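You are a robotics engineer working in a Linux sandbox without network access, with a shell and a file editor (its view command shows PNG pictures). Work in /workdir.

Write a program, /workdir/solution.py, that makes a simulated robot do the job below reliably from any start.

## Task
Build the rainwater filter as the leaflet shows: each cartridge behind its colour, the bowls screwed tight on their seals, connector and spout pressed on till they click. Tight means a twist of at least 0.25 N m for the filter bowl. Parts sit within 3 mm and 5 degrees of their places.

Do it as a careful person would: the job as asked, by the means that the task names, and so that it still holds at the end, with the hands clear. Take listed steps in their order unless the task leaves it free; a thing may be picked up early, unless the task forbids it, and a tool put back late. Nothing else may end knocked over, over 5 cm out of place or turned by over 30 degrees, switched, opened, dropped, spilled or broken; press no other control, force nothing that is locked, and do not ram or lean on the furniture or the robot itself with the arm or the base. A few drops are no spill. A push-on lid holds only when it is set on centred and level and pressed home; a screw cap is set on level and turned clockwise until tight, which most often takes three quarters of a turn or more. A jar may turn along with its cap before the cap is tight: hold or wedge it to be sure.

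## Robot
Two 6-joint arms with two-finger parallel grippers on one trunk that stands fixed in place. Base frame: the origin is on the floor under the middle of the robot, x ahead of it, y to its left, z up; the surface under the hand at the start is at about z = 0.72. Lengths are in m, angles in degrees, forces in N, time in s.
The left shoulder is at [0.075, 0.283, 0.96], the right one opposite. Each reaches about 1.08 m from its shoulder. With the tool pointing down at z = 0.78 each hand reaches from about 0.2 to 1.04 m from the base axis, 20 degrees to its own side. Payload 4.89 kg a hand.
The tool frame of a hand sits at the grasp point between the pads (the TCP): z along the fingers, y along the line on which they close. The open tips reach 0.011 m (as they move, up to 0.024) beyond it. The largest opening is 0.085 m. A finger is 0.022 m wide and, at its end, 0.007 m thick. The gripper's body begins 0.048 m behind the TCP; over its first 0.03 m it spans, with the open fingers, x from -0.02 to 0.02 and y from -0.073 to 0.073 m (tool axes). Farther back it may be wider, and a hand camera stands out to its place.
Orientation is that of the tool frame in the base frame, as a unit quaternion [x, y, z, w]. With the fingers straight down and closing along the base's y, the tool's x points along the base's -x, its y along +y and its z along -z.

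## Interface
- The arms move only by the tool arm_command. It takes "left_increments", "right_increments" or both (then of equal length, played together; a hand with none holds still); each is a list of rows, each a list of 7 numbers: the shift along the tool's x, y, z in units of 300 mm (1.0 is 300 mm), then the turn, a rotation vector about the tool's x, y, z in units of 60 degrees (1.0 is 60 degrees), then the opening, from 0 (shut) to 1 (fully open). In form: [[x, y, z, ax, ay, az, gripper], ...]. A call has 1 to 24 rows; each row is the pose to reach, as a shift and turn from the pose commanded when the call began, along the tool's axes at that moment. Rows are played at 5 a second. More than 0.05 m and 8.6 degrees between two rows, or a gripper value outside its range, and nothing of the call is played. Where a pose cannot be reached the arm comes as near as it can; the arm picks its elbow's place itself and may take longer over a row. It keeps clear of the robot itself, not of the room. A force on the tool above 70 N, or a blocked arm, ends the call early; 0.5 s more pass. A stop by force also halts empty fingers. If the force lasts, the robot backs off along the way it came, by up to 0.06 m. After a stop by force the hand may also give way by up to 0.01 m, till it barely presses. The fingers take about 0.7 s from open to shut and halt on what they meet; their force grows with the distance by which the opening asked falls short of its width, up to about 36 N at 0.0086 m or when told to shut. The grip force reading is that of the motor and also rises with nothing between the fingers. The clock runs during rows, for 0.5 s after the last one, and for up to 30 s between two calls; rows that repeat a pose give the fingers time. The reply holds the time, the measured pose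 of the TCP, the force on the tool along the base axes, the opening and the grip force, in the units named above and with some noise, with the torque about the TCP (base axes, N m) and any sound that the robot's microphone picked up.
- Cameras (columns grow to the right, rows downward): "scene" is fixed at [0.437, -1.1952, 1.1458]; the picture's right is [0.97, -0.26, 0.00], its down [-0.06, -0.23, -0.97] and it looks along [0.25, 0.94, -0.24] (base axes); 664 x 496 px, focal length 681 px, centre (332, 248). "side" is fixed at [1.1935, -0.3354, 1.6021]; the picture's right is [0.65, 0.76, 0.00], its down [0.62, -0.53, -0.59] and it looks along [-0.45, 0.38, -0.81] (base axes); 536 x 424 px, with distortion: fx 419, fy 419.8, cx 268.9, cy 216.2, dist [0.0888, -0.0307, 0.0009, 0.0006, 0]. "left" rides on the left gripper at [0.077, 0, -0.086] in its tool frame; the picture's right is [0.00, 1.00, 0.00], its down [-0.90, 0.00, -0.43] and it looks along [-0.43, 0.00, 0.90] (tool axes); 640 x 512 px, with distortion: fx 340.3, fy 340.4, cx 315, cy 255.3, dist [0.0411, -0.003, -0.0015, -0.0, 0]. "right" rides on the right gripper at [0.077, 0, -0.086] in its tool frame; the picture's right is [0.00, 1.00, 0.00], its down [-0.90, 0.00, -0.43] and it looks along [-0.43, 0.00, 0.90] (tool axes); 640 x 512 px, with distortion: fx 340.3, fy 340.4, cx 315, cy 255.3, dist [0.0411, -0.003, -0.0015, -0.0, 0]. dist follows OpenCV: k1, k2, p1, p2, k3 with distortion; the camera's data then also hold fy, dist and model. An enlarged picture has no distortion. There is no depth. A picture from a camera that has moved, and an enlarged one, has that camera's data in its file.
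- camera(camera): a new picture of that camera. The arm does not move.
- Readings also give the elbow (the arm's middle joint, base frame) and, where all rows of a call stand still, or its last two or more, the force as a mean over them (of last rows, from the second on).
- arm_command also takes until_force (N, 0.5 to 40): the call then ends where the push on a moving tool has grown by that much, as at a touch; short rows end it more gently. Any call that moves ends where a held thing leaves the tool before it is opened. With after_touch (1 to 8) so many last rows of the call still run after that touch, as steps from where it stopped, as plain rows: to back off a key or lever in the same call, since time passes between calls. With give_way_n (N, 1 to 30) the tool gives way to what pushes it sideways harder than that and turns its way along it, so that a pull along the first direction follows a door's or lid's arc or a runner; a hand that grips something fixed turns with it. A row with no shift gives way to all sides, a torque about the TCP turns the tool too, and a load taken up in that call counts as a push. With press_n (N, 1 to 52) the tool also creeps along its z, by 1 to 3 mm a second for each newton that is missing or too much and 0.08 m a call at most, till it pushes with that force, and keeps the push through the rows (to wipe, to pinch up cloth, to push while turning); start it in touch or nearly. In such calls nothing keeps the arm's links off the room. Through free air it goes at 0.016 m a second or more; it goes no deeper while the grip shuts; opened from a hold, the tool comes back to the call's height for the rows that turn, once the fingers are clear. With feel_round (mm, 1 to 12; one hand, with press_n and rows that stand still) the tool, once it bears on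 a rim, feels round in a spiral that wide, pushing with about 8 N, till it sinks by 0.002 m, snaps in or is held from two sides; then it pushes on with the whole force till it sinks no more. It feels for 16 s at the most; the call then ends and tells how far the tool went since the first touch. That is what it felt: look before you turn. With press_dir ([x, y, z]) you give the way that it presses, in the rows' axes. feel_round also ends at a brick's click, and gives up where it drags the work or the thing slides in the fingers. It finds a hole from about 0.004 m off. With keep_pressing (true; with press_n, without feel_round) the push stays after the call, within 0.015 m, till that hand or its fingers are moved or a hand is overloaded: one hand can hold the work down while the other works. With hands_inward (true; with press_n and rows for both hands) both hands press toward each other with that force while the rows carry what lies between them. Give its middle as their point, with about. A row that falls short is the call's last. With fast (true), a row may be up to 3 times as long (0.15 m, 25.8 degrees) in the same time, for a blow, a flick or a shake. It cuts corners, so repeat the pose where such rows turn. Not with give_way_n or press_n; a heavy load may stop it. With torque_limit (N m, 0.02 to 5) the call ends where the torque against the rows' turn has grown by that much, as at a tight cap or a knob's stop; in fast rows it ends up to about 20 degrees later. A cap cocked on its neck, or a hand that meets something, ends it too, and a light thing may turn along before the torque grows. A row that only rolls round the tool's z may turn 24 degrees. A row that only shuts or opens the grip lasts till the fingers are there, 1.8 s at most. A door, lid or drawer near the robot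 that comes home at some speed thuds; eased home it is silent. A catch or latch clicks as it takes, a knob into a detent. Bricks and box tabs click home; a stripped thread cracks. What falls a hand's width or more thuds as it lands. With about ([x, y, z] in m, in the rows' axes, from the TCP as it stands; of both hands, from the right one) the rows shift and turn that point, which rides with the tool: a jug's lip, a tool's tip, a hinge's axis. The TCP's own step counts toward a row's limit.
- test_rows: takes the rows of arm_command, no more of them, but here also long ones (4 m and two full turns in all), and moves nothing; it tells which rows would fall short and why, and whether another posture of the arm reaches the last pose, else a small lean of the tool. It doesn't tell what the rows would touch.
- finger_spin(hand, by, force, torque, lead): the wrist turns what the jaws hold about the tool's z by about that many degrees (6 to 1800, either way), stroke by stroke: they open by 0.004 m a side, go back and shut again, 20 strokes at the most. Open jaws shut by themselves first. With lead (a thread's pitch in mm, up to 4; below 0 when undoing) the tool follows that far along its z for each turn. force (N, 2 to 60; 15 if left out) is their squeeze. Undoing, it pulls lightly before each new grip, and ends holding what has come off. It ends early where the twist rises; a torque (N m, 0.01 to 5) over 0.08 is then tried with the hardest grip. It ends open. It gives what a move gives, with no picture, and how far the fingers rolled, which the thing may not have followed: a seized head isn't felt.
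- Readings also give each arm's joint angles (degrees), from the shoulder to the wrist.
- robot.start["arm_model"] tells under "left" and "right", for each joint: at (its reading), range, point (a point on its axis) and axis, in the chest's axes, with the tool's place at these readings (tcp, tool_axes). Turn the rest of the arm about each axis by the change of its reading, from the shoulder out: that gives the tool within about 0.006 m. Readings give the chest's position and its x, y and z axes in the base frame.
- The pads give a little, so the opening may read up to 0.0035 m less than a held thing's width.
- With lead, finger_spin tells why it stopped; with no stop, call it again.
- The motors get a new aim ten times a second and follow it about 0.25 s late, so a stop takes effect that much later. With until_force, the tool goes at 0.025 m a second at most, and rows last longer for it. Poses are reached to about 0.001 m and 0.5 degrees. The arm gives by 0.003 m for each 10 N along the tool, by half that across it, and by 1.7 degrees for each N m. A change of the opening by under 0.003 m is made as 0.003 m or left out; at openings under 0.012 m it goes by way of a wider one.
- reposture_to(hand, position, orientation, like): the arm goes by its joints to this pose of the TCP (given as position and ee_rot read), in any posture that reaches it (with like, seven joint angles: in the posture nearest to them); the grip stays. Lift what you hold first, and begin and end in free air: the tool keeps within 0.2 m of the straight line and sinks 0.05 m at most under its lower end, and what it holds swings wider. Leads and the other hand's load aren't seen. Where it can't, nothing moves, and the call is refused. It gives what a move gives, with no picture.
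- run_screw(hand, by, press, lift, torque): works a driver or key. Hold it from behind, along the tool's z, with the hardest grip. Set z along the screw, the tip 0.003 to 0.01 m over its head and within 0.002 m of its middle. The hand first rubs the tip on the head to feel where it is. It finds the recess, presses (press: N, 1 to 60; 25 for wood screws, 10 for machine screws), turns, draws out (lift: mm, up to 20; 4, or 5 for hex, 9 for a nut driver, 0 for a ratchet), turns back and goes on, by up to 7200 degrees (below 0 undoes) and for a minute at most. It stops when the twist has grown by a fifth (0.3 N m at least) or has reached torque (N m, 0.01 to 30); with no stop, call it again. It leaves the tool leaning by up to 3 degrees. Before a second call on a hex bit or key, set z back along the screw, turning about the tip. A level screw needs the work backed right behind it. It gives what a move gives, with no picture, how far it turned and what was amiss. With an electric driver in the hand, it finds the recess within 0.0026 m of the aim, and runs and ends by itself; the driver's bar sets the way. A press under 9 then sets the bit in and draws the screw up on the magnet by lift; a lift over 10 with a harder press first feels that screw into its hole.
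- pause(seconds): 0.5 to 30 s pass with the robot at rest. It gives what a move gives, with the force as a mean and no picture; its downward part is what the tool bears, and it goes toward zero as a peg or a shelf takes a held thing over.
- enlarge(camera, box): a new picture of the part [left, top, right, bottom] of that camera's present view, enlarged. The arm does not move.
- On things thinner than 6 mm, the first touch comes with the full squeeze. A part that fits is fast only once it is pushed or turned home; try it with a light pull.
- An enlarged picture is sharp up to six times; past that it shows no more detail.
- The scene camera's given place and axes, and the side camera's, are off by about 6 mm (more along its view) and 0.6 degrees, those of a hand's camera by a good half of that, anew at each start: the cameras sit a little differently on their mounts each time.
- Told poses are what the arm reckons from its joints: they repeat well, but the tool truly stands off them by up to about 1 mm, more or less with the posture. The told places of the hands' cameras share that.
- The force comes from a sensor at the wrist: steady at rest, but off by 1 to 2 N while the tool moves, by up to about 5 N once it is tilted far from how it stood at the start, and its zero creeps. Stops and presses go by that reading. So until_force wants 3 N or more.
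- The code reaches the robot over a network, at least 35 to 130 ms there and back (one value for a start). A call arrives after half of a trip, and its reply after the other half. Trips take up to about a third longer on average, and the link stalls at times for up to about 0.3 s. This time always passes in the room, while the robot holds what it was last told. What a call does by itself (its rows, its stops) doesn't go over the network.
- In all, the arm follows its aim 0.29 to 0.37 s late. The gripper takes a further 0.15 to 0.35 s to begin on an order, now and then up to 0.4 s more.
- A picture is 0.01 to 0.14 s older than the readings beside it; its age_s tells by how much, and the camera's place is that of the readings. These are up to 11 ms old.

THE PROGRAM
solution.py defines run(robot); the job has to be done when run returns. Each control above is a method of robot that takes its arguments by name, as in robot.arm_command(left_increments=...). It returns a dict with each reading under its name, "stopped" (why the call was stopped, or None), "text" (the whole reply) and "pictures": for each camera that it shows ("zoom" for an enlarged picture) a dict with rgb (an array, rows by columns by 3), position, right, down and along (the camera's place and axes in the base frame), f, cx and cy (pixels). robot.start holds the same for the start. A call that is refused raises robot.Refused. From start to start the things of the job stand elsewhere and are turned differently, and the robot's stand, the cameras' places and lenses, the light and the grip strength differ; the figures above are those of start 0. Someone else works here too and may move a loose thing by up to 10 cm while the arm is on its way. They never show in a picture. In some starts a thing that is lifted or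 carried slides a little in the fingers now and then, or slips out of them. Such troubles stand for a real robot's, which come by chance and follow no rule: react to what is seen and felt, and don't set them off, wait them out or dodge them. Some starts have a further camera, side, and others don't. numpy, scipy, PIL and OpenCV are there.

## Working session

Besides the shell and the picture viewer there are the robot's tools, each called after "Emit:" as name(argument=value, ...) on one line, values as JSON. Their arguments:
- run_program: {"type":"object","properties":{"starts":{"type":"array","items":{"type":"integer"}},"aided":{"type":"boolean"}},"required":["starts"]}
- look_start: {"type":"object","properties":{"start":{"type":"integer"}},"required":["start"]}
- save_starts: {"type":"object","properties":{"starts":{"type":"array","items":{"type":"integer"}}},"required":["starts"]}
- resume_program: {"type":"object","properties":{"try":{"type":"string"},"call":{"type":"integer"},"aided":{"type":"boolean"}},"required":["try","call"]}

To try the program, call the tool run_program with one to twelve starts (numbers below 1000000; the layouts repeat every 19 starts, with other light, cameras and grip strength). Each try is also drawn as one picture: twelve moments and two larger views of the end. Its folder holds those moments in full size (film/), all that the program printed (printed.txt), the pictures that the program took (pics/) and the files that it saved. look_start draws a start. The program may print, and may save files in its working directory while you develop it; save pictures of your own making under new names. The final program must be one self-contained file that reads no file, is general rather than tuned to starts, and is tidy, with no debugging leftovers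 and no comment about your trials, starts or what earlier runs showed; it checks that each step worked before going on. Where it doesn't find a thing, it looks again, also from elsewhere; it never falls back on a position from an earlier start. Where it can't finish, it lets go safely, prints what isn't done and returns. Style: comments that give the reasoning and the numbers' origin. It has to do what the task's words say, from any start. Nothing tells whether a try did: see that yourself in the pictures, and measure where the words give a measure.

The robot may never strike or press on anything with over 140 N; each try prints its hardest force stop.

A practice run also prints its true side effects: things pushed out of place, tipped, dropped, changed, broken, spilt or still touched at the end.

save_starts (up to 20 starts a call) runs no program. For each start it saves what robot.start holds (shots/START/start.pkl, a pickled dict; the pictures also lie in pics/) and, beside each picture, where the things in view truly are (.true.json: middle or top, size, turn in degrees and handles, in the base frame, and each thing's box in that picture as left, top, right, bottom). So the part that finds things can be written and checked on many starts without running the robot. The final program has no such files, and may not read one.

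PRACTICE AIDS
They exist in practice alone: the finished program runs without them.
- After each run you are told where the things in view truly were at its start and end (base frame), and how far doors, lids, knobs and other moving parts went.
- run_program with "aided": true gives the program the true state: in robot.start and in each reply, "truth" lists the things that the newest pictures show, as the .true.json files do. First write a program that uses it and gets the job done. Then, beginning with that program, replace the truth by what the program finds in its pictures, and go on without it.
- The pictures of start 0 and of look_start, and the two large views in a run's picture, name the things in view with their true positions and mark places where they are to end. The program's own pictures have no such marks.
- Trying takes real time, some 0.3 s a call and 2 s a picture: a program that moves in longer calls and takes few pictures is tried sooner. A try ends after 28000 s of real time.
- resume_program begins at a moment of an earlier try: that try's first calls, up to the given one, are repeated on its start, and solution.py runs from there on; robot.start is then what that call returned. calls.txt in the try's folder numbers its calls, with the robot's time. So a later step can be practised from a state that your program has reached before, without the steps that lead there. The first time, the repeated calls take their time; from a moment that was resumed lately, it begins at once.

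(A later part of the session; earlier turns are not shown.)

```bash
cd /workdir; ps aux | grep m10 | head; cat o1.txt /tmp/o1.txt 2>/dev/null | tail -50; cat o2.txt /tmp/o2.txt 2>/dev/null | tail -50
```

```text
agent     9745  0.0  0.0   4320  2684 ?        S    10:28   0:00 grep m10
black cartridge: there is no clear way
black cartridge: there is no clear way
193 3  sea:r42(0,0) sea:r38(0,0) sea:r37(0,0) bla:l15(0,0) bla:l0(0,0) bla:l0(0,0) bla:l0(0,0) bla:l0(0,0) bla:l0(0,0) bla:l0(0,0) FAIL the black cartridge could not be fitted rows 271 maxy 0.00 cpu 4
white cartridge: there is no clear way
white cartridge: there is no clear way
white cartridge: there is no clear way
white cartridge: there is no clear way
white cartridge: there is no clear way
white cartridge: there is no clear way
white cartridge: there is no clear way
195 5  sea:r38(0,0) sea:r38(0,0) sea:r38(0,0) whi:l15(0,0) whi:l0(0,0) whi:l0(0,0) whi:l0(0,0) whi:l0(0,0) whi:l0(0,0) whi:l0(0,0) FAIL the white cartridge could not be fitted rows 262 maxy 0.00 cpu 6
white cartridge: there is no clear way
white cartridge: there is no clear way
white cartridge: there is no clear way
white cartridge: there is no clear way
white cartridge: there is no clear way
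white cartridge: there is no clear way
white cartridge: there is no clear way
197 7  sea:r32(0,0) sea:r38(0,0) sea:r38(0,0) bla:r20(8,8) blu:r19(0,0) whi:l16(0,0) whi:l1(0,0) whi:l1(0,0) whi:l1(0,0) whi:l1(0,0) whi:l1(0,0) whi:l1(0,0) FAIL the white cartridge could not be fitted rows 405 maxy 0.00 cpu 5
white cartridge: there is no clear way
white cartridge: there is no clear way
white cartridge: there is no clear way
white cartridge: there is no clear way
white cartridge: there is no clear way
white cartridge: there is no clear way
white cartridge: there is no clear way
199 9  sea:r38(0,0) sea:r38(0,0) sea:r37(0,0) whi:l16(0,0) whi:l1(0,0) whi:l1(0,0) whi:l1(0,0) whi:l1(0,0) whi:l1(0,0) whi:l1(0,0) FAIL the white cartridge could not be fitted rows 249 maxy 0.00 cpu 5
white cartridge: there is no clear way
white cartridge: there is no clear way
white cartridge: there is no clear way
white cartridge: there is no clear way
white cartridge: there is no clear way
white cartridge: there is no clear way
white cartridge: there is no clear way
201 11  sea:r43(0,0) sea:r38(0,0) sea:r38(0,0) whi:l16(0,0) whi:l1(0,0) whi:l1(0,0) whi:l1(0,0) whi:l1(0,0) whi:l1(0,0) whi:l1(0,0) FAIL the white cartridge could not be fitted rows 271 maxy 0.00 cpu 4
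white cartridge: there is no clear way
white cartridge: there is no clear way
white cartridge: there is no clear way
white cartridge: there is no clear way
white cartridge: there is no clear way
white cartridge: there is no clear way
white cartridge: there is no clear way
203 13  sea:r38(0,0) sea:r38(0,0) sea:r38(0,0) whi:l35(8,8) whi:l20(8,8) whi:l20(8,8) whi:l20(8,8) whi:l20(8,8) whi:l20(8,8) whi:l20(8,8) FAIL the white cartridge could not be fitted rows 257 maxy 0.00 cpu 5
spout: there is no clear way
spout: there is no clear way
spout: there is no clear way
spout: there is no clear way
spout: there is no clear way
spout: there is no clear way
205 15  sea:l53(0,0) sea:r52(0,0) sea:r37(0,0) bla:l15(0,0) blu:l2(0,0) whi:l0(0,0) bow:l11(0,0) [l0/330] bow:l11(0,0) [l0/330] bow:l23(0,0) [l0/330] con:r41(8,8) spo:r361(10,4)>set t45 spo:l310(39,55)>base0 t4 spo:l280(39,55)>base0 t4 spo:l280(39,55)>base0 t4 spo:l280(39,55)>base0 t4 spo:l280(39,55)>base0 t4 spo:l280(39,55)>base0 t4 FAIL the spout could not be fitted rows 1181 maxy 0.55 cpu 77
194 4  sea:l38(0,0) sea:l37(0,0) sea:l38(0,0) whi:l1(0,0) blu:l5(0,0) bla:l1(0,0) bow:l11(0,0) [l0/330] bow:l11(0,0) [l0/330] bow:l71(16,16) [l0/330] con:l10(0,0) spo:l337(5,4)>set t114 spo:l301(49,45)>base0 t4 spo:r121(35,35) rows 1249 maxy 0.63 cpu 126
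white cartridge: there is no clear way
white cartridge: there is no clear way
white cartridge: there is no clear way
white cartridge: there is no clear way
white cartridge: there is no clear way
white cartridge: there is no clear way
white cartridge: there is no clear way
196 6  sea:r37(0,0) sea:r38(0,0) sea:r37(0,0) whi:l36(8,8) whi:l21(8,8) whi:l21(8,8) whi:l21(8,8) whi:l21(8,8) whi:l21(8,8) whi:l21(8,8) FAIL the white cartridge could not be fitted rows 251 maxy 0.00 cpu 4
black cartridge: there is no clear way
black cartridge: there is no clear way
black cartridge: there is no clear way
black cartridge: there is no clear way
black cartridge: there is no clear way
black cartridge: there is no clear way
black cartridge: there is no clear way
198 8  sea:r45(0,0) sea:r38(0,0) sea:r38(0,0) bla:l16(0,0) bla:l1(0,0) bla:l1(0,0) bla:l1(0,0) bla:l1(0,0) bla:l1(0,0) bla:l1(0,0) FAIL the black cartridge could not be fitted rows 284 maxy 0.00 cpu 4
202 12  sea:l38(0,0) sea:l38(0,0) spo:l67(8,13)>set sea:l69(26,0) whi:l0(0,0) blu:l19(0,0) bla:l1(0,0) bow:l11(0,0) [l0/330] bow:l14(0,0) [l0/330] bow:l84(24,24) [l0/330] con:l24(0,0) spo:l289(4,4)>set t106 spo:l263(39,55)>base0 spo:l112(35,35) rows 1363 maxy 0.72 cpu 116
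white cartridge: there is no clear way
white cartridge: there is no clear way
white cartridge: there is no clear way
white cartridge: there is no clear way
white cartridge: there is no clear way
white cartridge: there is no clear way
white cartridge: there is no clear way
204 14  sea:r38(0,0) sea:r38(0,0) sea:r37(0,0) whi:l16(0,0) whi:l1(0,0) whi:l1(0,0) whi:l1(0,0) whi:l1(0,0) whi:l1(0,0) whi:l1(0,0) FAIL the white cartridge could not be fitted rows 266 maxy 0.00 cpu 4
black cartridge: there is no clear way
black cartridge: there is no clear way
black cartridge: there is no clear way
black cartridge: there is no clear way
black cartridge: there is no clear way
black cartridge: there is no clear way
black cartridge: there is no clear way
207 17  sea:r33(0,0) sea:r38(0,0) sea:r38(0,0) whi:r40(16,16) blu:r1(0,0) bla:l16(0,0) bla:l1(0,0) bla:l1(0,0) bla:l1(0,0) bla:l1(0,0) bla:l1(0,0) bla:l1(0,0) FAIL the black cartridge could not be fitted rows 416 maxy 0.00 cpu 4
208 18  sea:r30(0,0) sea:r27(0,0) sea:r26(0,0) bla:r21(8,8) blu:l16(0,0) whi:l1(0,0) bow:l51(16,16) [l8/126] bow:l11(0,0) [l0/330] bow:l28(0,0) [l0/330] con:r21(0,0) spo:r305(45,45)>base0 t3 spo:r155(45,45) rows 1183 maxy 0.54 cpu 9
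black cartridge: there is no clear way
black cartridge: there is no clear way
black cartridge: there is no clear way
black cartridge: there is no clear way
black cartridge: there is no clear way
black cartridge: there is no clear way
black cartridge: there is no clear way
206 16  sea:r37(0,0) sea:r38(0,0) sea:r37(0,0) bla:l16(0,0) bla:l1(0,0) bla:l1(0,0) bla:l1(0,0) bla:l1(0,0) bla:l1(0,0) bla:l1(0,0) FAIL the black cartridge could not be fitted rows 268 maxy 0.00 cpu 4
```

```bash
cd /workdir; wc -l src/*; cat src/a_head* src/b_arm*
```

```text
      0 src/__pycache__
    114 src/a_head.py
     67 src/b_arm.py
     64 src/c_models.py
    170 src/c_shapes.py
    142 src/collect.py
    137 src/d_view.py
     11 src/data.py
     75 src/dev.py
    142 src/e_see.py
     63 src/exp_lib.py
     82 src/f_search.py
    123 src/g_hand.py
    156 src/h_plan.py
    332 src/i_bench.py
    600 src/j_job.py
     31 src/tools.py
    109 src/z_dev.py
   2418 total
"""Builds the rainwater filter in the leaflet's order: seals, cartridges, bowls, hose connector, spout.

Lengths are in m, angles in degrees, forces in N. A pose is a 4 x 4 matrix in the robot's base frame.
A part's own frame has its origin in the middle of its underside and z along its axis; the spout's
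arch points along its x, and so does the filter base from its inlet to its outlet.
"""
import functools
import itertools
from collections import namedtuple
from contextlib import suppress

import cv2
import numpy as np
from scipy.optimize import least_squares
from scipy.spatial import ConvexHull
from scipy.spatial.transform import Rotation

MM = 0.001
EX, EY, EZ = np.eye(3)
HANDS = ("left", "right")
TABLE = 0.72  # the height of the table top, from the task


class Trouble(Exception):
    """A step went wrong in a way that looking again and a new attempt may mend."""


# ---------------------------------------------------------------------------------------------
# Poses
# ---------------------------------------------------------------------------------------------

def pose(position=(0, 0, 0), rotation=np.eye(3)):
    """One pose, or a stack of them if position or rotation is a stack."""
    position, rotation = np.asarray(position, float), np.asarray(rotation, float)
    T = np.zeros(np.broadcast_shapes(position.shape[:-1], rotation.shape[:-2]) + (4, 4))
    T[..., :3, :3], T[..., :3, 3], T[..., 3, 3] = rotation, position, 1
    return T


def spin(axis, degrees):
    vectors = np.asarray(degrees, float)[..., None] * axis
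    matrices = Rotation.from_rotvec(vectors.reshape(-1, 3), degrees=True).as_matrix()
    return matrices.reshape(vectors.shape + (3,))


def turn(axis, degrees):
    return pose(rotation=spin(axis, degrees))


def nudge(six):
    """The pose for a shift (m) and a rotation vector (rad)."""
    return pose(six[:3], cv2.Rodrigues(np.array(six[3:], float))[0])


def inverse(T):
    back = np.swapaxes(T[..., :3, :3], -1, -2)
    return pose(-(back @ T[..., :3, 3:])[..., 0], back)


def carry(T, points):
    return points @ np.swapaxes(T[..., :3, :3], -1, -2) + T[..., None, :3, 3]


def shifted(T, vector):
    return pose(T[..., :3, 3] + vector, T[..., :3, :3])


def backed(T, distance):
    """A tool pose drawn back along its fingers."""
    return T @ pose([0, 0, -distance])


def unit(v):
    return v / np.maximum(np.linalg.norm(v, axis=-1, keepdims=True), 1e-12)


def heading(v):
    return np.degrees(np.arctan2(v[..., 1], v[..., 0]))


def wrap(degrees):
    return (degrees + 180) % 360 - 180


def tilt_of(T):
    return np.degrees(np.arccos(np.clip(T[..., 2, 2], -1, 1)))


def gap(A, B):
    """Distance and angle between two poses."""
    cosine = (np.einsum("...ij,...ij", A[..., :3, :3], B[..., :3, :3]) - 1) / 2
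    return np.linalg.norm(A[..., :3, 3] - B[..., :3, 3], axis=-1), np.degrees(np.arccos(np.clip(cosine, -1, 1)))


def blend(A, B, shares):
    """Poses on the straight way from A to B."""
    step = inverse(A) @ B
    vector = Rotation.from_matrix(step[:3, :3]).as_rotvec()
    shares = np.asarray(shares, float)[:, None]
    return A @ pose(shares * step[:3, 3], Rotation.from_rotvec(shares * vector).as_matrix())


def pointing(azimuth, lean):
    """Tool axes with the fingers leaning from straight down toward the azimuth, the camera trailing."""
    return spin(EZ, azimuth) @ spin(EY, -np.asarray(lean, float)) @ np.diag([-1.0, 1.0, -1.0])


def circle(count):
    angles = (np.arange(count) + 0.5) * 2 * np.pi / count
    return np.stack([np.cos(angles), np.sin(angles), np.zeros(count)], axis=1)


def grid(*axes):
    return np.array(list(itertools.product(*axes)), float)


# ---------------------------------------------------------------------------------------------
# An arm's reach
# ---------------------------------------------------------------------------------------------

class Linkage:
    """Closed-form kinematics of one arm, elbow up, with its measures taken from robot.start["arm_model"].

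    Its six angles are: the heading of the arm's plane, the upper arm from the vertical, the elbow's
    bend, the pitch of the last but one axis, the tool's lean out of the plane, and the tool's roll.
    """

    # The joints' ranges less a margin. A straight elbow cannot yield, and with the tool square to the
    # arm's plane the wrist spins wildly, so both are kept well away.
    LOW = np.array([-160, -60, 14, -60, -66, -171])
    HIGH = np.array([160, 105, 150, 110, 66, 171])

    def __init__(self, model, chest):
        points = np.array(model["point"]) + chest
        across = np.array(model["axis"][1])
        in_plane = lambda v: np.linalg.norm(v - (v @ across) * across)
        self.foot = points[0]
        self.upper, self.fore = in_plane(points[3] - points[1]), in_plane(points[4] - points[3])
        self.offset = (points[5] - self.foot) @ across
        tcp, tool_z, fifth = np.array(model["tcp"]) + chest, np.array(model["tool_axes"][2]), unit(np.array(model["axis"][5]))
        self.wrist, self.tool = abs((tcp - points[5]) @ fifth), (tcp - points[5]) @ tool_z

    @staticmethod
    def _plane(angle):
        zero = np.zeros_like(angle)
        return np.stack([np.cos(angle), np.sin(angle), zero], -1), np.stack([-np.sin(angle), np.cos(angle), zero], -1)

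    def angles(self, T):
        """Angles for tool poses; out of reach the elbow's bend comes out as 0."""
        x, z = T[..., :3, 0], T[..., :3, 2]
        centre = T[..., :3, 3] - self.tool * z - self.foot
        distance = np.hypot(centre[..., 0], centre[..., 1])
        plane = np.radians(heading(centre)) - np.arcsin(np.clip(self.offset / distance, -1, 1))
        out, across = self._plane(plane)
        fifth = unit(np.cross(z, across))
        joint = centre - self.wrist * fifth
        ahead, up = (joint * out).sum(-1), joint[..., 2]
        cosine = (ahead ** 2 + up ** 2 - self.upper ** 2 - self.fore ** 2) / (2 * self.upper * self.fore)
        bend = np.arccos(np.clip(cosine, -1, 1))
        shoulder = np.arctan2(ahead, up) - np.arctan2(self.fore * np.sin(bend), self.upper + self.fore * np.cos(bend))
        pitch = np.arctan2(fifth[..., 2], (fifth * out).sum(-1))
        lean = np.arcsin(np.clip((z * across).sum(-1), -1, 1))
        roll = np.arctan2((np.cross(-fifth, x) * z).sum(-1), (-fifth * x).sum(-1))
        return np.degrees(np.stack([plane, shoulder, bend, pitch, lean, roll], -1))

    def joints(self, q):
        """Shoulder, elbow, the wrist's three joints and the tool pose for angles."""
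        plane, shoulder, bend, pitch = (np.radians(q[..., i])[..., None] for i in range(4))
        out, across = self._plane(plane[..., 0])
        elbow = self.foot + self.upper * (np.sin(shoulder) * out + np.cos(shoulder) * EZ)
        first = elbow + self.fore * (np.sin(shoulder + bend) * out + np.cos(shoulder + bend) * EZ)
        second = first + self.offset * across
        centre = second + self.wrist * (np.cos(pitch) * out + np.sin(pitch) * EZ)
        axes = spin(EZ, q[..., 0]) @ spin(EY, -q[..., 3]) @ spin(EX, q[..., 4]) @ pointing(0, 0) @ spin(EZ, q[..., 5])
        places = np.stack([np.broadcast_to(self.foot, elbow.shape), elbow, first, second, centre], -2)
        return places, pose(centre + self.tool * axes[..., 2], axes)

    def slack(self, T):
        """Degrees left to the nearest limit; negative for a pose out of reach."""
        q = self.angles(T)
        return np.minimum(q - self.LOW, self.HIGH - q).min(-1)wc: src/__pycache__: Is a directory
```

```bash
cd /workdir; cat /tmp/m10.py; cat mock.py; cat build.py
```

```text
# perturbed layouts: m10.py seed count
import sys; A_=sys.argv[1:]; sys.argv=sys.argv[:1]; __name__='x'
exec(open('/workdir/mock.py').read())
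ATTEMPTS=10; _p=print; print=lambda *a,**k:S.__setitem__('line',S['line']+' <'+a[0].split(':')[-1][:14]+'>')
def perturbed(seed):
    rng=np.random.default_rng(seed)
    a=rng.choice([190,191,192,193,194,195,196,197,198,199,201,202,203,204,205,206,207,208]); job=load(a); sp=job.things[-1]
    others=job.scene(job.base,sp); B=job.base.T; outward=unit(job.starts.mean(0)*[1,1,0])
    for _ in range(500):
        T=shifted(B,[*rng.normal(0,0.03,2),0])@turn(EZ,rng.uniform(0,360)); P=carry(T,part_body('base').points)
        if others.distances(P).min()>0.025 and (P@outward).min()>(job.ground@outward).min()-0.01: job.update(job.base,T); break
    others=job.scene(sp)
    if rng.uniform()<0.3: sp.T=job.stand.T@pose(0.012*EZ)@turn(EZ,rng.uniform(0,360))
    else:
      for _ in range(500):
        T=pose([*(job.stand.T[:2,3]+rng.normal(0,0.04,2)),0])@turn(EZ,rng.uniform(0,360))@lying('spout',rng.choice([-1,1]))
        if others.distances(carry(T,part_body('spout').points)).min()>0.001: sp.T=T; break
    sp.sure,sp.missed=True,False
    return a,job
if A_:
  for seed in range(int(A_[0]),int(A_[0])+int(A_[1])):
    a,job=perturbed(seed); sp=job.things[-1]; S.update(line='',rows=0,calls=0,y=0); t=time.time(); head='%d %d base%s spout%s'%(seed,a,_P(job.base.T),_P(sp.T))
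    try:
        for name,kind,goal in job.steps(job.colours):
            if kind=='connector' and '<' not in S['line']: S['line']=''
            job.mount(kind,goal)
        job.park()
    except Trouble as e: S['line']+=' FAIL %s'%e
    _p(head,S['line'],'cpu %.0f'%(time.time()-t),flush=True)
# offline planning on saved survey states: mock.py start...
import sys,os,glob,time,pickle
os.makedirs('/tmp/mk',exist_ok=True)
ARGS=sys.argv[1:]
MODS=('a_head','b_arm','c_shapes','c_models','d_view','e_see','f_search','g_hand','h_plan','i_bench','j_job')
for m in MODS: exec(compile(open(f'/workdir/src/{m}.py').read(),m,'exec'))
z=open('/workdir/src/z_dev.py').read(); exec(z[:z.index('_print=print')]); exec(z[z.index('def _load'):z.index('def _step')])
class Rb:
    class Refused(Exception): pass
    start=None
S=dict(rows=0,calls=0)
def play(h,poses,opening=None,**o):
    h.opening=h.opening if opening is None else opening
    P=np.r_[h.aim[None],poses]; d,a=gap(P[:-1],P[1:])
    if d.max()>0.05 or a.max()>8.6: print('   STEP',d.max(),a.max())
    if h.arm.slack(poses).min()<-3: print('   SLACK',h.arm.slack(poses).min(),h.arm.angles(poses)[h.arm.slack(poses).argmin()])
    if h.side=='left':
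        J=h.arm.joints(h.arm.angles(poses))[0][:,2]; J=J[(J[:,0]>0.52)&(J[:,0]<0.85)]; S['y']=max(S.get('y',0),J[:,1].max(initial=0))
    h.aim=poses[-1]; S['rows']+=len(poses); S['calls']+=1
    h.reply=dict(h.reply); h.reply[h.side+'_position']=h.aim[:3,3]; h.reply[h.side+'_ee_rot']=Rotation.from_matrix(h.aim[:3,:3]).as_quat(); h.reply[h.side+'_width']=h.opening or S['w']
    if h.load: h.load.T=h.measured@h.hold
    return False
Hand.play=play; Hand.snap=lambda h,*a:None
Job.read_heading=Bench.measure=Bench.review=Job.measure_hold=lambda *a,**k:None
agreement=lambda *a:(1,100)
def lower(s,hand,goal,target):
    hand.line(target(goal.release)); hand.load.clicked=goal.way=='press'; return True
Job.lower=lower; Job.press_home=staticmethod(lambda h:True)
def settle_seal(s,seal,goal):
    s.look(s.where(goal)[:3,3],0.2)
Job.settle_seal=settle_seal
def screw(s,b):
    t=time.time(); hand,grip,first,sweep=s.plan_strokes(b); s.travel(hand,backed(b.T@turn(EZ,first)@grip.T,NEAR),grip.opening); S['line']+=' [%s%.0f/%d]'%(hand.side[0],180-tilt_of(grip.T),sweep); b.seat=shifted(b.seat,-0.009*EZ); s.update(s.base,s.base.T)
Job.screw=screw; ATTEMPTS=7
def catch_up(s):
    if not s.things[-1].sure and s.things[-1].T is not None and not s.things[-1].missed: s.things[-1].sure=True
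    if any(t.missed for t in s.things): raise Trouble("missed")
Bench.catch_up=catch_up
_ch=Job.choose
def choose(s,k,g):
    t=time.time(); p=_ch(s,k,g); S['w']=p.grip.width; T=s.where(p.goal)@p.spin@p.grip.T
    S['line']+=' %s:%s%.0f(%.0f,%.0f)%s%s'%(p.part.kind[:3],p.hand.side[0],p.cost,180-tilt_of(p.part.T@p.grip.T),180-tilt_of(T),'' if p.goal is g else '>'+(p.goal.on.kind+'%.0f'%heading(p.goal.T[:3,0]) if p.goal.on else 'set'),' t%.0f'%(time.time()-t) if time.time()-t>3 else '')
    return p
Job.choose=choose
def load(a):
    d=sorted(x for x in glob.glob('/workdir/runs/02[12]_start%s'%a) if glob.glob(x+'/state_*'))[-1]; f=min(glob.glob(d+'/state_*.pkl'),key=lambda f:int(f.split('_')[-1][:-4]))
    job=_load(Rb(),f)
    for t in job.things:
        if t.kind=='seal' and tilt_of(t.T)<3 and t.T[2,3]>0.728: t.T=pose([*t.T[:2,3],0.733])
    return job
if __name__=='__main__':
  for a in ARGS:
    job=load(a); S.update(line='',rows=0,calls=0,y=0); t=time.time()
    try:
        for name,kind,goal in job.steps(job.colours): job.mount(kind,goal)
        job.park()
    except Trouble as e: S['line']+=' FAIL %s'%e
    print(a,int(a)%19,S['line'],'rows',S['rows'],'maxy %.2f'%S['y'],'cpu %.0f'%(time.time()-t),flush=True)
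def built(a,upto=10):
    job=load(a); S.update(line='',rows=0,calls=0); steps=job.steps(job.colours)
    for name,kind,goal in steps[:upto]:
        part=[t for t in job.things if t.kind==kind and t.seat is None][0]; part.seat=goal.T; part.clicked=True
    job.update(job.base,job.base.T)
    for h in job.hands: h.aim=h.parked
    return job,steps
import sys
MODS=('a_head','b_arm','c_shapes','c_models','d_view','e_see','f_search','g_hand','h_plan','i_bench','j_job')
s=''.join(open(f'/workdir/src/{m}.py').read() for m in MODS)
if len(sys.argv)>1:
    s+='\n\nDEV_MODE=%r\n'%sys.argv[1:]+open('/workdir/src/z_dev.py').read()
if sys.argv[1:2]==['exp']: s+='\n'+open(sys.argv[2]).read()
compile(s,'s','exec'); open('/workdir/solution.py','w').write(s); print(s.count('\n'),'lines')
```

```bash
cd /workdir; cat src/c_shapes.py src/c_models.py src/d_view.py
```

```text
# ---------------------------------------------------------------------------------------------
# Solids: everything is made of boxes and cylinders, for seeing and for keeping clear alike
# ---------------------------------------------------------------------------------------------

class Shape:
    """Boxes and cylinders, each with a frame, half sizes, a form and a paint."""

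    # A TUBE is a piece of a thin pipe, seen as one streak rather than by its edges.
    # A RING is a drum with a bore; its second half size is that of its wall.
    BOX, DRUM, TUBE, RING = range(4)

    def __init__(self, frames, halves, forms, paints):
        self.frames, self.halves, self.forms, self.paints = frames, halves, forms, paints

    def __len__(self):
        return len(self.forms)

    def __getitem__(self, rows):
        return Shape(self.frames[rows], self.halves[rows], self.forms[rows], self.paints[rows])

    def at(self, T):
        return Shape(T @ self.frames, self.halves, self.forms, self.paints)

    def _local(self, points):
        """Points (m, 3) in each solid's frame: (solids, m, 3)."""
        return (points - self.frames[:, None, :3, 3]) @ self.frames[:, :3, :3]

    def distances(self, points):
        """Signed distance of points (m, 3) from each solid: (solids, m)."""
        x, y, z = np.moveaxis(np.abs(self._local(points)), -1, 0)
        hx, hy, hz = self.halves.T[..., None]
        a, b, c = np.where((self.forms == self.BOX)[:, None], x, np.hypot(x, y)) - hx, y - hy, z - hz
        b[self.forms != self.BOX] = -1
        rings = self.forms == self.RING
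        b[rings] = -a[rings] - 2 * hy[rings]
        outside = np.sqrt(np.maximum(a, 0) ** 2 + np.maximum(b, 0) ** 2 + np.maximum(c, 0) ** 2)
        return outside + np.minimum(np.maximum(np.maximum(a, b), c), 0)

    def cast(self, eye, rays):
        """For unit rays (m, 3): how far each goes (inf for a miss), the solid that it hits and the normal there."""
        if not len(self):
            return np.full(len(rays), np.inf), np.zeros(len(rays), int), np.zeros_like(rays)
        o = self._local(eye[None])
        d = rays @ self.frames[:, :3, :3] + 1e-9
        h = self.halves[:, None]
        enter, leave = (-np.sign(d) * h - o) / d, (np.sign(d) * h - o) / d
        a = d[..., 0] ** 2 + d[..., 1] ** 2
        b = d[..., 0] * o[..., 0] + d[..., 1] * o[..., 1]
        square = b * b - a * (o[..., 0] ** 2 + o[..., 1] ** 2 - h[..., 0] ** 2)
        root = np.sqrt(np.maximum(square, 0))
        curved = self.forms != self.BOX
        enter[curved, :, :2] = np.where(square > 0, (-b - root) / a, np.inf)[curved, :, None]
        leave[curved, :, :2] = ((-b + root) / a)[curved, :, None]
        for i in np.flatnonzero(self.forms == self.RING):  # a ray that comes in through the bore meets its far wall
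            bore = h[i, 0, 0] - 2 * h[i, 0, 1]
            half_chord = np.sqrt(np.maximum(square[i] - a[i] * (h[i, 0, 0] ** 2 - bore ** 2), 0))
            inside = abs(enter[i].max(-1) * a[i] + b[i]) < half_chord
            enter[i, inside, 0] = ((half_chord - b[i]) / a[i])[inside]
        near = enter.max(-1)
        near[(near > leave.min(-1)) | (near < 0)] = np.inf
        solid, each = near.argmin(0), np.arange(len(rays))
        depth, face, d = near[solid, each], enter[solid, each].argmax(-1), d[solid, each]
        wall = (o[solid, 0] + np.minimum(depth, 9)[:, None] * d) * [1, 1, 0]
        normal = np.where((curved[solid] & (face < 2))[:, None], unit(wall), -np.sign(d) * np.eye(3)[face])
        return depth, solid, (self.frames[solid, :3, :3] @ normal[..., None])[..., 0]

    def lowest(self):
        """The lowest point of each end of the round solids."""
        drums = self[self.forms != self.BOX]
        axes = drums.frames[:, :3, 2]
        middles = drums.frames[:, :3, 3] - drums.halves[:, :1] * unit(EZ - axes * axes[:, 2:])
        return np.concatenate([middles + side * drums.halves[:, 2:] * axes for side in (-1, 1)])

    def skin(self, spacing):
        """Points all over the surface, shuffled so that any slice of them is a fair sample."""
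        points = []
        for frame, half, form in zip(self.frames, self.halves, self.forms):
            steps = [np.linspace(-h, h, int(np.ceil(2 * h / spacing)) + 1) for h in half]
            if form == self.BOX:
                local = grid(*steps)
                local = local[(np.abs(local) >= half - 1e-9).any(1)]
            elif form == self.RING:
                rim = circle(int(np.ceil(4 * np.pi * half[0] / spacing)))
                local = np.concatenate([rim * (half[0] - half[1] + x) + z * EZ for x, z in grid(steps[1], steps[2])])
            else:
                rim = circle(max(6, int(np.ceil(2 * np.pi * half[0] / spacing)))) * half[0]
                ends = grid(steps[0], steps[1], [-half[2], half[2]])
                local = np.concatenate([rim + z * EZ for z in steps[2]] + [ends[np.hypot(*ends.T[:2]) < half[0]]])
            points.append(carry(frame, local))
        points = np.concatenate(points)
        return np.random.default_rng(0).permutation(points[self.distances(points).min(0) > -0.5 * MM])

    def outline(self, eye, spacing):
        """Points on the edges that may show from the eye, their directions, and the radius of a tube there."""
        rows = []
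        for frame, (hx, hy, hz), form in zip(self.frames, self.halves, self.forms):
            half, lines = np.array([hx, hy, hz]), []
            if form == self.BOX:
                for i, (a, b) in itertools.product(range(3), grid([-1, 1], [-1, 1])):
                    lines.append((np.roll([0, a, b], i) * half, np.eye(3)[i], half[i]))
            elif form == self.TUBE:
                lines.append((np.zeros(3), EZ, max(hz, spacing / 2)))
            else:
                toward = carry(inverse(frame), eye[None])[0]
                spread = np.degrees(np.arccos(min(1, hx / (np.hypot(*toward[:2]) + 1e-9))))
                lines += [(spin(EZ, heading(toward) + s * spread)[:, 0] * hx, EZ, hz) for s in (-1, 1)]
            points, tangents = [], []
            for middle, direction, reach in lines:
                count = int(round(2 * reach / spacing))
                points.append(middle + ((np.arange(count) + 0.5) * 2 / max(count, 1) - 1)[:, None] * reach * direction)
                tangents.append(np.tile(direction, (count, 1)))
            if form in (self.DRUM, self.RING):
                rim = circle(max(8, int(2 * np.pi * hx / spacing)))
                rims = grid((hx, hx - 2 * hy) if form == self.RING else (hx,), (-hz, hz) if hz > 0.3 * MM else (0,))
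                points += [rim * radius + z * EZ for radius, z in rims]
                tangents += [np.cross(EZ, rim)] * len(rims)
            points = carry(frame, np.concatenate(points))
            radius = np.full(len(points), hx * (form == self.TUBE))
            rows.append(np.c_[points, np.concatenate(tangents) @ frame[:3, :3].T, radius])
        rows = np.concatenate(rows)
        return rows[:, :3], rows[:, 3:6], rows[:, 6]


def join(*shapes):
    return Shape(*(np.concatenate([getattr(s, field) for s in shapes]) for field in ("frames", "halves", "forms", "paints")))


def solid(frame, half, form, paint):
    return Shape(frame[None], np.array([half], float), np.array([form]), np.array([list(PAINTS).index(paint)]))


def between(a, b):
    """The frame midway between two points (mm), with z toward the second and x level or along x, and half their distance."""
    a, b = np.array(a) * MM, np.array(b) * MM
    z = unit(b - a)
    x = EX if abs(z[0]) < 1e-6 else unit(np.cross(z, EZ if abs(z[2]) < 0.99 else EY))
    return pose((a + b) / 2, np.stack([x, np.cross(z, x), z], 1)), np.linalg.norm(b - a) / 2


# The makers below take millimetres, as the parts were measured.

def box(xs, ys, zs, paint):
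    ranges = np.array([xs, ys, zs]) * MM
    return solid(pose(ranges.mean(1)), np.abs(ranges[:, 1] - ranges[:, 0]) / 2, Shape.BOX, paint)


def bar(a, b, width, thickness, paint):
    frame, reach = between(a, b)
    return solid(frame, [width * MM / 2, thickness * MM / 2, reach], Shape.BOX, paint)


def rod(a, b, diameter, paint, form=Shape.DRUM):
    frame, reach = between(a, b)
    return solid(frame, [diameter * MM / 2] * 2 + [reach], form, paint)


def drum(diameter, low, high, paint, x=0):
    return rod([x, 0, low], [x, 0, high], diameter, paint)


def ring(diameter, wall, height, paint):
    return solid(pose([0, 0, height * MM / 2]), np.array([diameter, wall, height]) * MM / 2, Shape.RING, paint)


def tube(points, diameter, paint):
    """Each piece runs a little past its ends, so that the bends close."""
    return join(*(rod(a - 0.08 * diameter * unit(b - a), b + 0.08 * diameter * unit(b - a), diameter, paint, Shape.TUBE)
                  for a, b in zip(points[:-1], points[1:])))


# Colours as natural logarithms of their ratio to the table's wood, which cancels light and colour cast:
# brightness facing up, brightness facing sideways, red over green, blue over green, spread of these two.
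PAINTS = dict(
    wood=(0, -0.5, 0, 0, 0.03), pale=(0.29, -0.5, -0.06, 0.01, 0.025), board=(0.1, -0.6, -0.045, -0.04, 0.025),
    paper=(0.3, 0.3, -0.13, 0.13, 0.04),
    white=(0.55, -0.05, -0.13, 0.13, 0.05), steel=(0.75, 0.1, -0.14, 0.16, 0.05), chrome=(0.5, -0.25, -0.12, 0.15, 0.06),
    grey=(-0.3, -0.8, -0.15, 0.2, 0.07), slate=(-0.36, -1.0, -0.23, 0.24, 0.06), black=(-1.15, -1.9, -0.16, 0.22, 0.15),
    hole=(-2.3, -2.3, -0.16, 0.2, 0.2), hand=(-1.9, -1.9, -0.1, 0.15, 0.15), clear=(0.07, -0.34, -0.28, 0.24, 0.08),
    blue=(-0.1, -1.15, -0.85, 0.73, 0.25), navy=(-0.7, -1.0, -0.8, 0.85, 0.3),
    red=(-0.45, -0.8, 0.85, -0.12, 0.3), orange=(-0.5, -0.9, 0.7, -0.95, 0.35))
NECKS = (-90, 0, 90)
PORT = 156
STEM = 5  # the spout's first so many solids are its socket and stem, which are round; the rest are its arch


def cartridge_shape(paint):
    return join(drum(39.2, 0, 99.5, paint), drum(15, 99.5, 99.6, "hole"), drum(15, -0.1, 0, "hole"))


def spout_shape():
    bend = np.radians(np.linspace(0, 180, 9))
    arch = np.c_[27.6 * (1 - np.cos(bend)), 0 * bend, 100.2 + 27.6 * np.sin(bend)]
    return join(drum(10, -0.1, 0, "hole"), drum(22.4, 0, 31.5, "chrome"), drum(21.9, 31.5, 32, "grey"), drum(18.7, 32, 33, "chrome"),
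                tube(np.r_[[[0, 0, 33]], arch, [arch[-1] - 4 * EZ]], 8.5, "chrome"))


SHAPES = {
    "base": join(box([-179.2, 179.2], [-49.7, 49.7], [3, 28.8], "white"),
                 *(drum(48.9, 29, 45.8, "slate", x) for x in NECKS), *(drum(14, 50.5, 67.6, "white", x) for x in NECKS),
                 *(drum(14, 45.8, 50.5, "slate", x) for x in NECKS),
                 *(drum(21.8, 29, 35.5, "steel", x) for x in (-PORT, PORT)), drum(12.4, 35.5, 53, "steel", -PORT), drum(8.8, 35.5, 52.7, "steel", PORT)),
    "leaflet": join(bar([0, 0, 0], [0, 97, 265], 420, 2, "paper"), box([-210, 210], [0, 193], [0, 2], "paper")),
    "rest": join(box([-125, 125], [-35, 35], [0, 5], "board"), *(box([-125, 125], [11 * s, 17 * s], [5, 13], "pale") for s in (-1, 1))),
    "stand": join(drum(72, 0, 11.8, "board"), drum(72, 11.8, 12, "pale"), drum(9.5, 12, 29.5, "board")),
    "seal": ring(59.4, 4.4, 4.5, "red"),
    "white cartridge": cartridge_shape("white"),
    "blue cartridge": cartridge_shape("blue"),
    "black cartridge": cartridge_shape("black"),
    "bowl": join(drum(58.4, 0, 13, "navy"), drum(55.4, 13, 92, "clear"), drum(58.4, 92, 112.4, "navy"), drum(52.8, 112.4, 119, "clear")),
    "connector": join(drum(29.8, 2.4, 21.5, "orange"), drum(25.2, 21.5, 39.4, "grey"), drum(12, 39.4, 56.3, "grey")),
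    "spout": spout_shape(),
}


def tip_reach(width):
    """How far the fingertips stand beyond the TCP: they swing on links of 57 mm, from 11 mm when open to 24."""
    return (np.sqrt(57.15 ** 2 - (width / MM / 2 - 4.9) ** 2) - 32) * MM


def gripper_shape(width):
    half, tip = width / MM / 2, tip_reach(width) / MM
    outer = np.array([55 + 7 * half / 42.5, -63 - 24 * half / 42.5])
    parts = [box([-19, 19], [-20, 20], [-97, -48], "hand"), box([-30, 30], [-37, 37], [-97, -72], "hand"), drum(78, -150, -97, "hand"),
             box([-55, -37], [-18, 18], [-122, -80], "hand")]
    for s in (-1, 1):
        parts += [box([-11, 11], [s * half, s * (half + 7)], [tip - 38, tip], "hand"),
                  box([-8, 8], [s * (half + 7), s * (half + 13)], [tip - 38, tip - 6], "hand"),
                  bar([0, s * (half + 7), tip - 44], [0, s * (half + 30), tip - 51], 27, 13, "hand"),
                  bar([0, s * (half + 7.8), tip - 39], [0, s * 12.7, -77], 39, 12, "hand"),
                  bar([0, s * (half + 25.7), tip - 48], [0, s * outer[0], outer[1]], 27, 12, "hand"),
                  bar([0, s * outer[0], outer[1]], [0, s * 30, -83], 27, 14, "hand")]
    return join(*parts)


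# ---------------------------------------------------------------------------------------------
# Pictures
# ---------------------------------------------------------------------------------------------

def sample(image, uv):
    """Bilinear reading of an image at pixels uv (..., 2); cv2.remap takes under 32768 rows at once."""
    flat = uv.reshape(-1, 2).astype(np.float32)
    padded = np.zeros((-(-max(len(flat), 1) // 1024) * 1024, 2), np.float32)
    padded[:len(flat)] = flat
    values = cv2.remap(image, padded.reshape(-1, 1024, 2), None, cv2.INTER_LINEAR, borderMode=cv2.BORDER_REPLICATE)
    return values.reshape((-1,) + image.shape[2:])[:len(flat)].reshape(uv.shape[:-1] + image.shape[2:])


class View:
    """A picture with its camera (x to the right, y down, z along the line of sight) and the fingers that screen it."""

    def __init__(self, picture, screen=None):
        self.screen = screen
        self.rgb = np.ascontiguousarray(picture["rgb"], np.uint8)
        self.size = np.array(self.rgb.shape[1::-1])
        axes = np.array([picture["right"], picture["down"], picture["along"]], float).T
        self.T = pose(picture["position"], Rotation.from_matrix(axes).as_matrix())
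        self.focal = np.array([picture["f"], picture.get("fy", picture["f"])], float)
        self.centre = np.array([picture["cx"], picture["cy"]]) - 0.5  # told from the first pixel's corner
        self.dist = np.array(picture.get("dist", np.zeros(5)), float)

    @property
    def eye(self):
        return self.T[:3, 3]

    def project(self, points):
        """Pixels of points; those behind the camera or far outside its field land outside the picture."""
        local = (points - self.eye) @ self.T[:3, :3]
        x, y = np.moveaxis(np.clip(local[..., :2] / np.maximum(local[..., 2:], 1e-6), -1.6, 1.6), -1, 0)
        k1, k2, p1, p2, k3 = self.dist
        r2 = x * x + y * y
        radial = 1 + r2 * (k1 + r2 * (k2 + r2 * k3))
        bent = np.stack([x * radial + 2 * p1 * x * y + p2 * (r2 + 2 * x * x),
                         y * radial + 2 * p2 * x * y + p1 * (r2 + 2 * y * y)], -1)
        return bent * self.focal + self.centre

    def rays(self, uv):
        """Unit directions of pixels (n, 2) in the camera's axes."""
        flat = cv2.undistortPoints(((uv - self.centre) / self.focal)[:, None], np.eye(3), self.dist)[:, 0]
        return unit(np.c_[flat, np.ones(len(flat))])

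    def inside(self, uv, border=2):
        return ((uv >= border) & (uv <= self.size - 1 - border)).all(-1)

    def balance(self, tint):
        """Takes the colours relative to the table's wood, whose tint in this camera is about known."""
        colours = logs(cv2.resize(np.float32(self.rgb), None, fx=0.25, fy=0.25, interpolation=cv2.INTER_AREA)).reshape(-1, 3)
        weights = np.exp(-((colours[:, 1:] - tint) ** 2).sum(1) / (2 * 0.03 ** 2)) * (colours[:, 0] > np.log(40)) + 1e-3
        share = weights.sum() / (weights.sum() + 200)
        tint = tint + share * (np.average(colours[:, 1:], 0, weights) - tint)
        wood = np.r_[np.average(colours[:, 0], 0, weights), tint]
        self.colours = logs(cv2.GaussianBlur(np.float32(self.rgb), (0, 0), 0.7)) - np.float32(wood)
        self.tones = tones(logs(self.rgb) - np.float32(wood))


def logs(rgb):
    """Brightness, red over green and blue over green, as logarithms; the 6 keeps the grain of black in bounds."""
    r, g, b = np.moveaxis(np.log(np.float32(rgb) + 6), -1, 0)
    return np.stack([(r + g + b) / 3, r - g, b - g], -1)


def tones(colours):
    """The same on a linear scale, on which a blurred edge stays in its place; hue counts more, as shade leaves it alone."""
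    light, red, blue = np.moveaxis(colours, -1, 0)
    g = np.exp(light - (red + blue) / 3)
    r, b = g * np.exp(red), g * np.exp(blue)
    return np.stack([(r + g + b) / 3, 2 * (r - g), 2 * (b - g)], -1)


# ---------------------------------------------------------------------------------------------
# A hand camera sits up to 4 mm and 0.4 degrees off its told place: the table's grain tells how
# ---------------------------------------------------------------------------------------------

def grain_matches(views, centre):
    """For each pair of views, the points of the table at which they show the same piece of grain."""
    side = np.arange(-0.36, 0.36, MM)
    plane = np.stack([*np.meshgrid(side + centre[0], side + centre[1]), np.full((len(side),) * 2, TABLE)], -1)
    images, masks = [], []
    for view in views:
        uv = view.project(plane)
        grey = np.log(sample(view.rgb.mean(-1, dtype=np.float32), uv) + 8)
        grain = cv2.GaussianBlur(grey, (0, 0), 1) - cv2.GaussianBlur(grey, (0, 0), 4)
        grain /= np.sqrt(cv2.GaussianBlur(grain ** 2, (0, 0), 10)) + 0.004
        images.append(np.clip(128 + 45 * grain, 0, 255).astype(np.uint8))
        # The dark fingers, and the table where it is seen at a flat angle, are left out.
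        usable = view.inside(uv) & (grey > np.log(45)) & (unit(view.eye - plane)[..., 2] > 0.6)
        masks.append(np.pad(cv2.erode(np.uint8(usable), np.ones((25, 25)))[28:-28, 28:-28], 28))
    for i, j in itertools.combinations(range(len(views)), 2):
        corners = cv2.goodFeaturesToTrack(images[i], 150, 0.02, 14, mask=masks[i] * masks[j], blockSize=15)
        pairs = []
        for x, y in [] if corners is None else corners[:, 0].astype(int):
            # A patch of 29 mm is sought within 14 mm, twice what the camera's error can make.
            scores = cv2.matchTemplate(images[j][y - 28:y + 29, x - 28:x + 29], images[i][y - 14:y + 15, x - 14:x + 15],
                                       cv2.TM_CCOEFF_NORMED)
            _, score, _, (u, v) = cv2.minMaxLoc(scores)
            if score > 0.75:
                pairs.append([[x, y], [x + u - 14, y + v - 14]])
        if pairs:
            first, second = np.float32(pairs).swapaxes(0, 1).copy()
            second = cv2.calcOpticalFlowPyrLK(images[i], images[j], first, second, winSize=(29, 29), maxLevel=0,
                                              flags=cv2.OPTFLOW_USE_INITIAL_FLOW)[0]
            yield [(k, plane[0, 0] + np.c_[cells * MM, np.zeros(len(cells))]) for k, cells in ((i, first), (j, second))]


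def calibrate(views, centre):
    """Puts the views' cameras right. Gives the correction of the mount, the wood's tint and the number of good matches."""
    told = [view.T for view in views]
    spread = np.array([0.004] * 3 + [0.007] * 3 + [0.002])  # of the mount's shift and turn, and of the table's height
    errors = np.zeros(7)

    def misses(errors):
        def hit(k, rays):
            camera = told[k] @ nudge(errors[:6])
            rays = rays @ camera[:3, :3].T
            return camera[:2, 3] + rays[:, :2] * (TABLE + errors[6] - camera[2, 3]) / rays[:, 2:]
        return np.concatenate([hit(*a) - hit(*b) for a, b in sightings])

    for _ in range(2):
        matches = list(grain_matches(views, centre))
        if not matches:
            return np.eye(4), np.zeros(2), 0
        sightings = [[(k, carry(inverse(views[k].T), points)) for k, points in pair] for pair in matches]
        for scale in (4 * MM, 2 * MM, MM, MM / 2, MM / 2):  # false matches lose their weight step by step
            weights = 1 / (1 + (misses(errors) ** 2).sum(1, keepdims=True) / scale ** 2)
            errors = least_squares(lambda e: np.r_[(misses(e) * weights).ravel() / (2 * MM), e / spread], errors,
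                                   x_scale=spread, method="lm").x
        for view, camera in zip(views, told):
            view.T = camera @ nudge(errors[:6])
    wood = np.concatenate([sample(cv2.blur(np.float32(views[k].rgb), (9, 9)), views[k].project(points)) for (k, points), _ in matches])
    return nudge(errors[:6]), np.median(logs(wood), axis=0)[1:], (np.linalg.norm(misses(errors), axis=1) < MM).sum()
```

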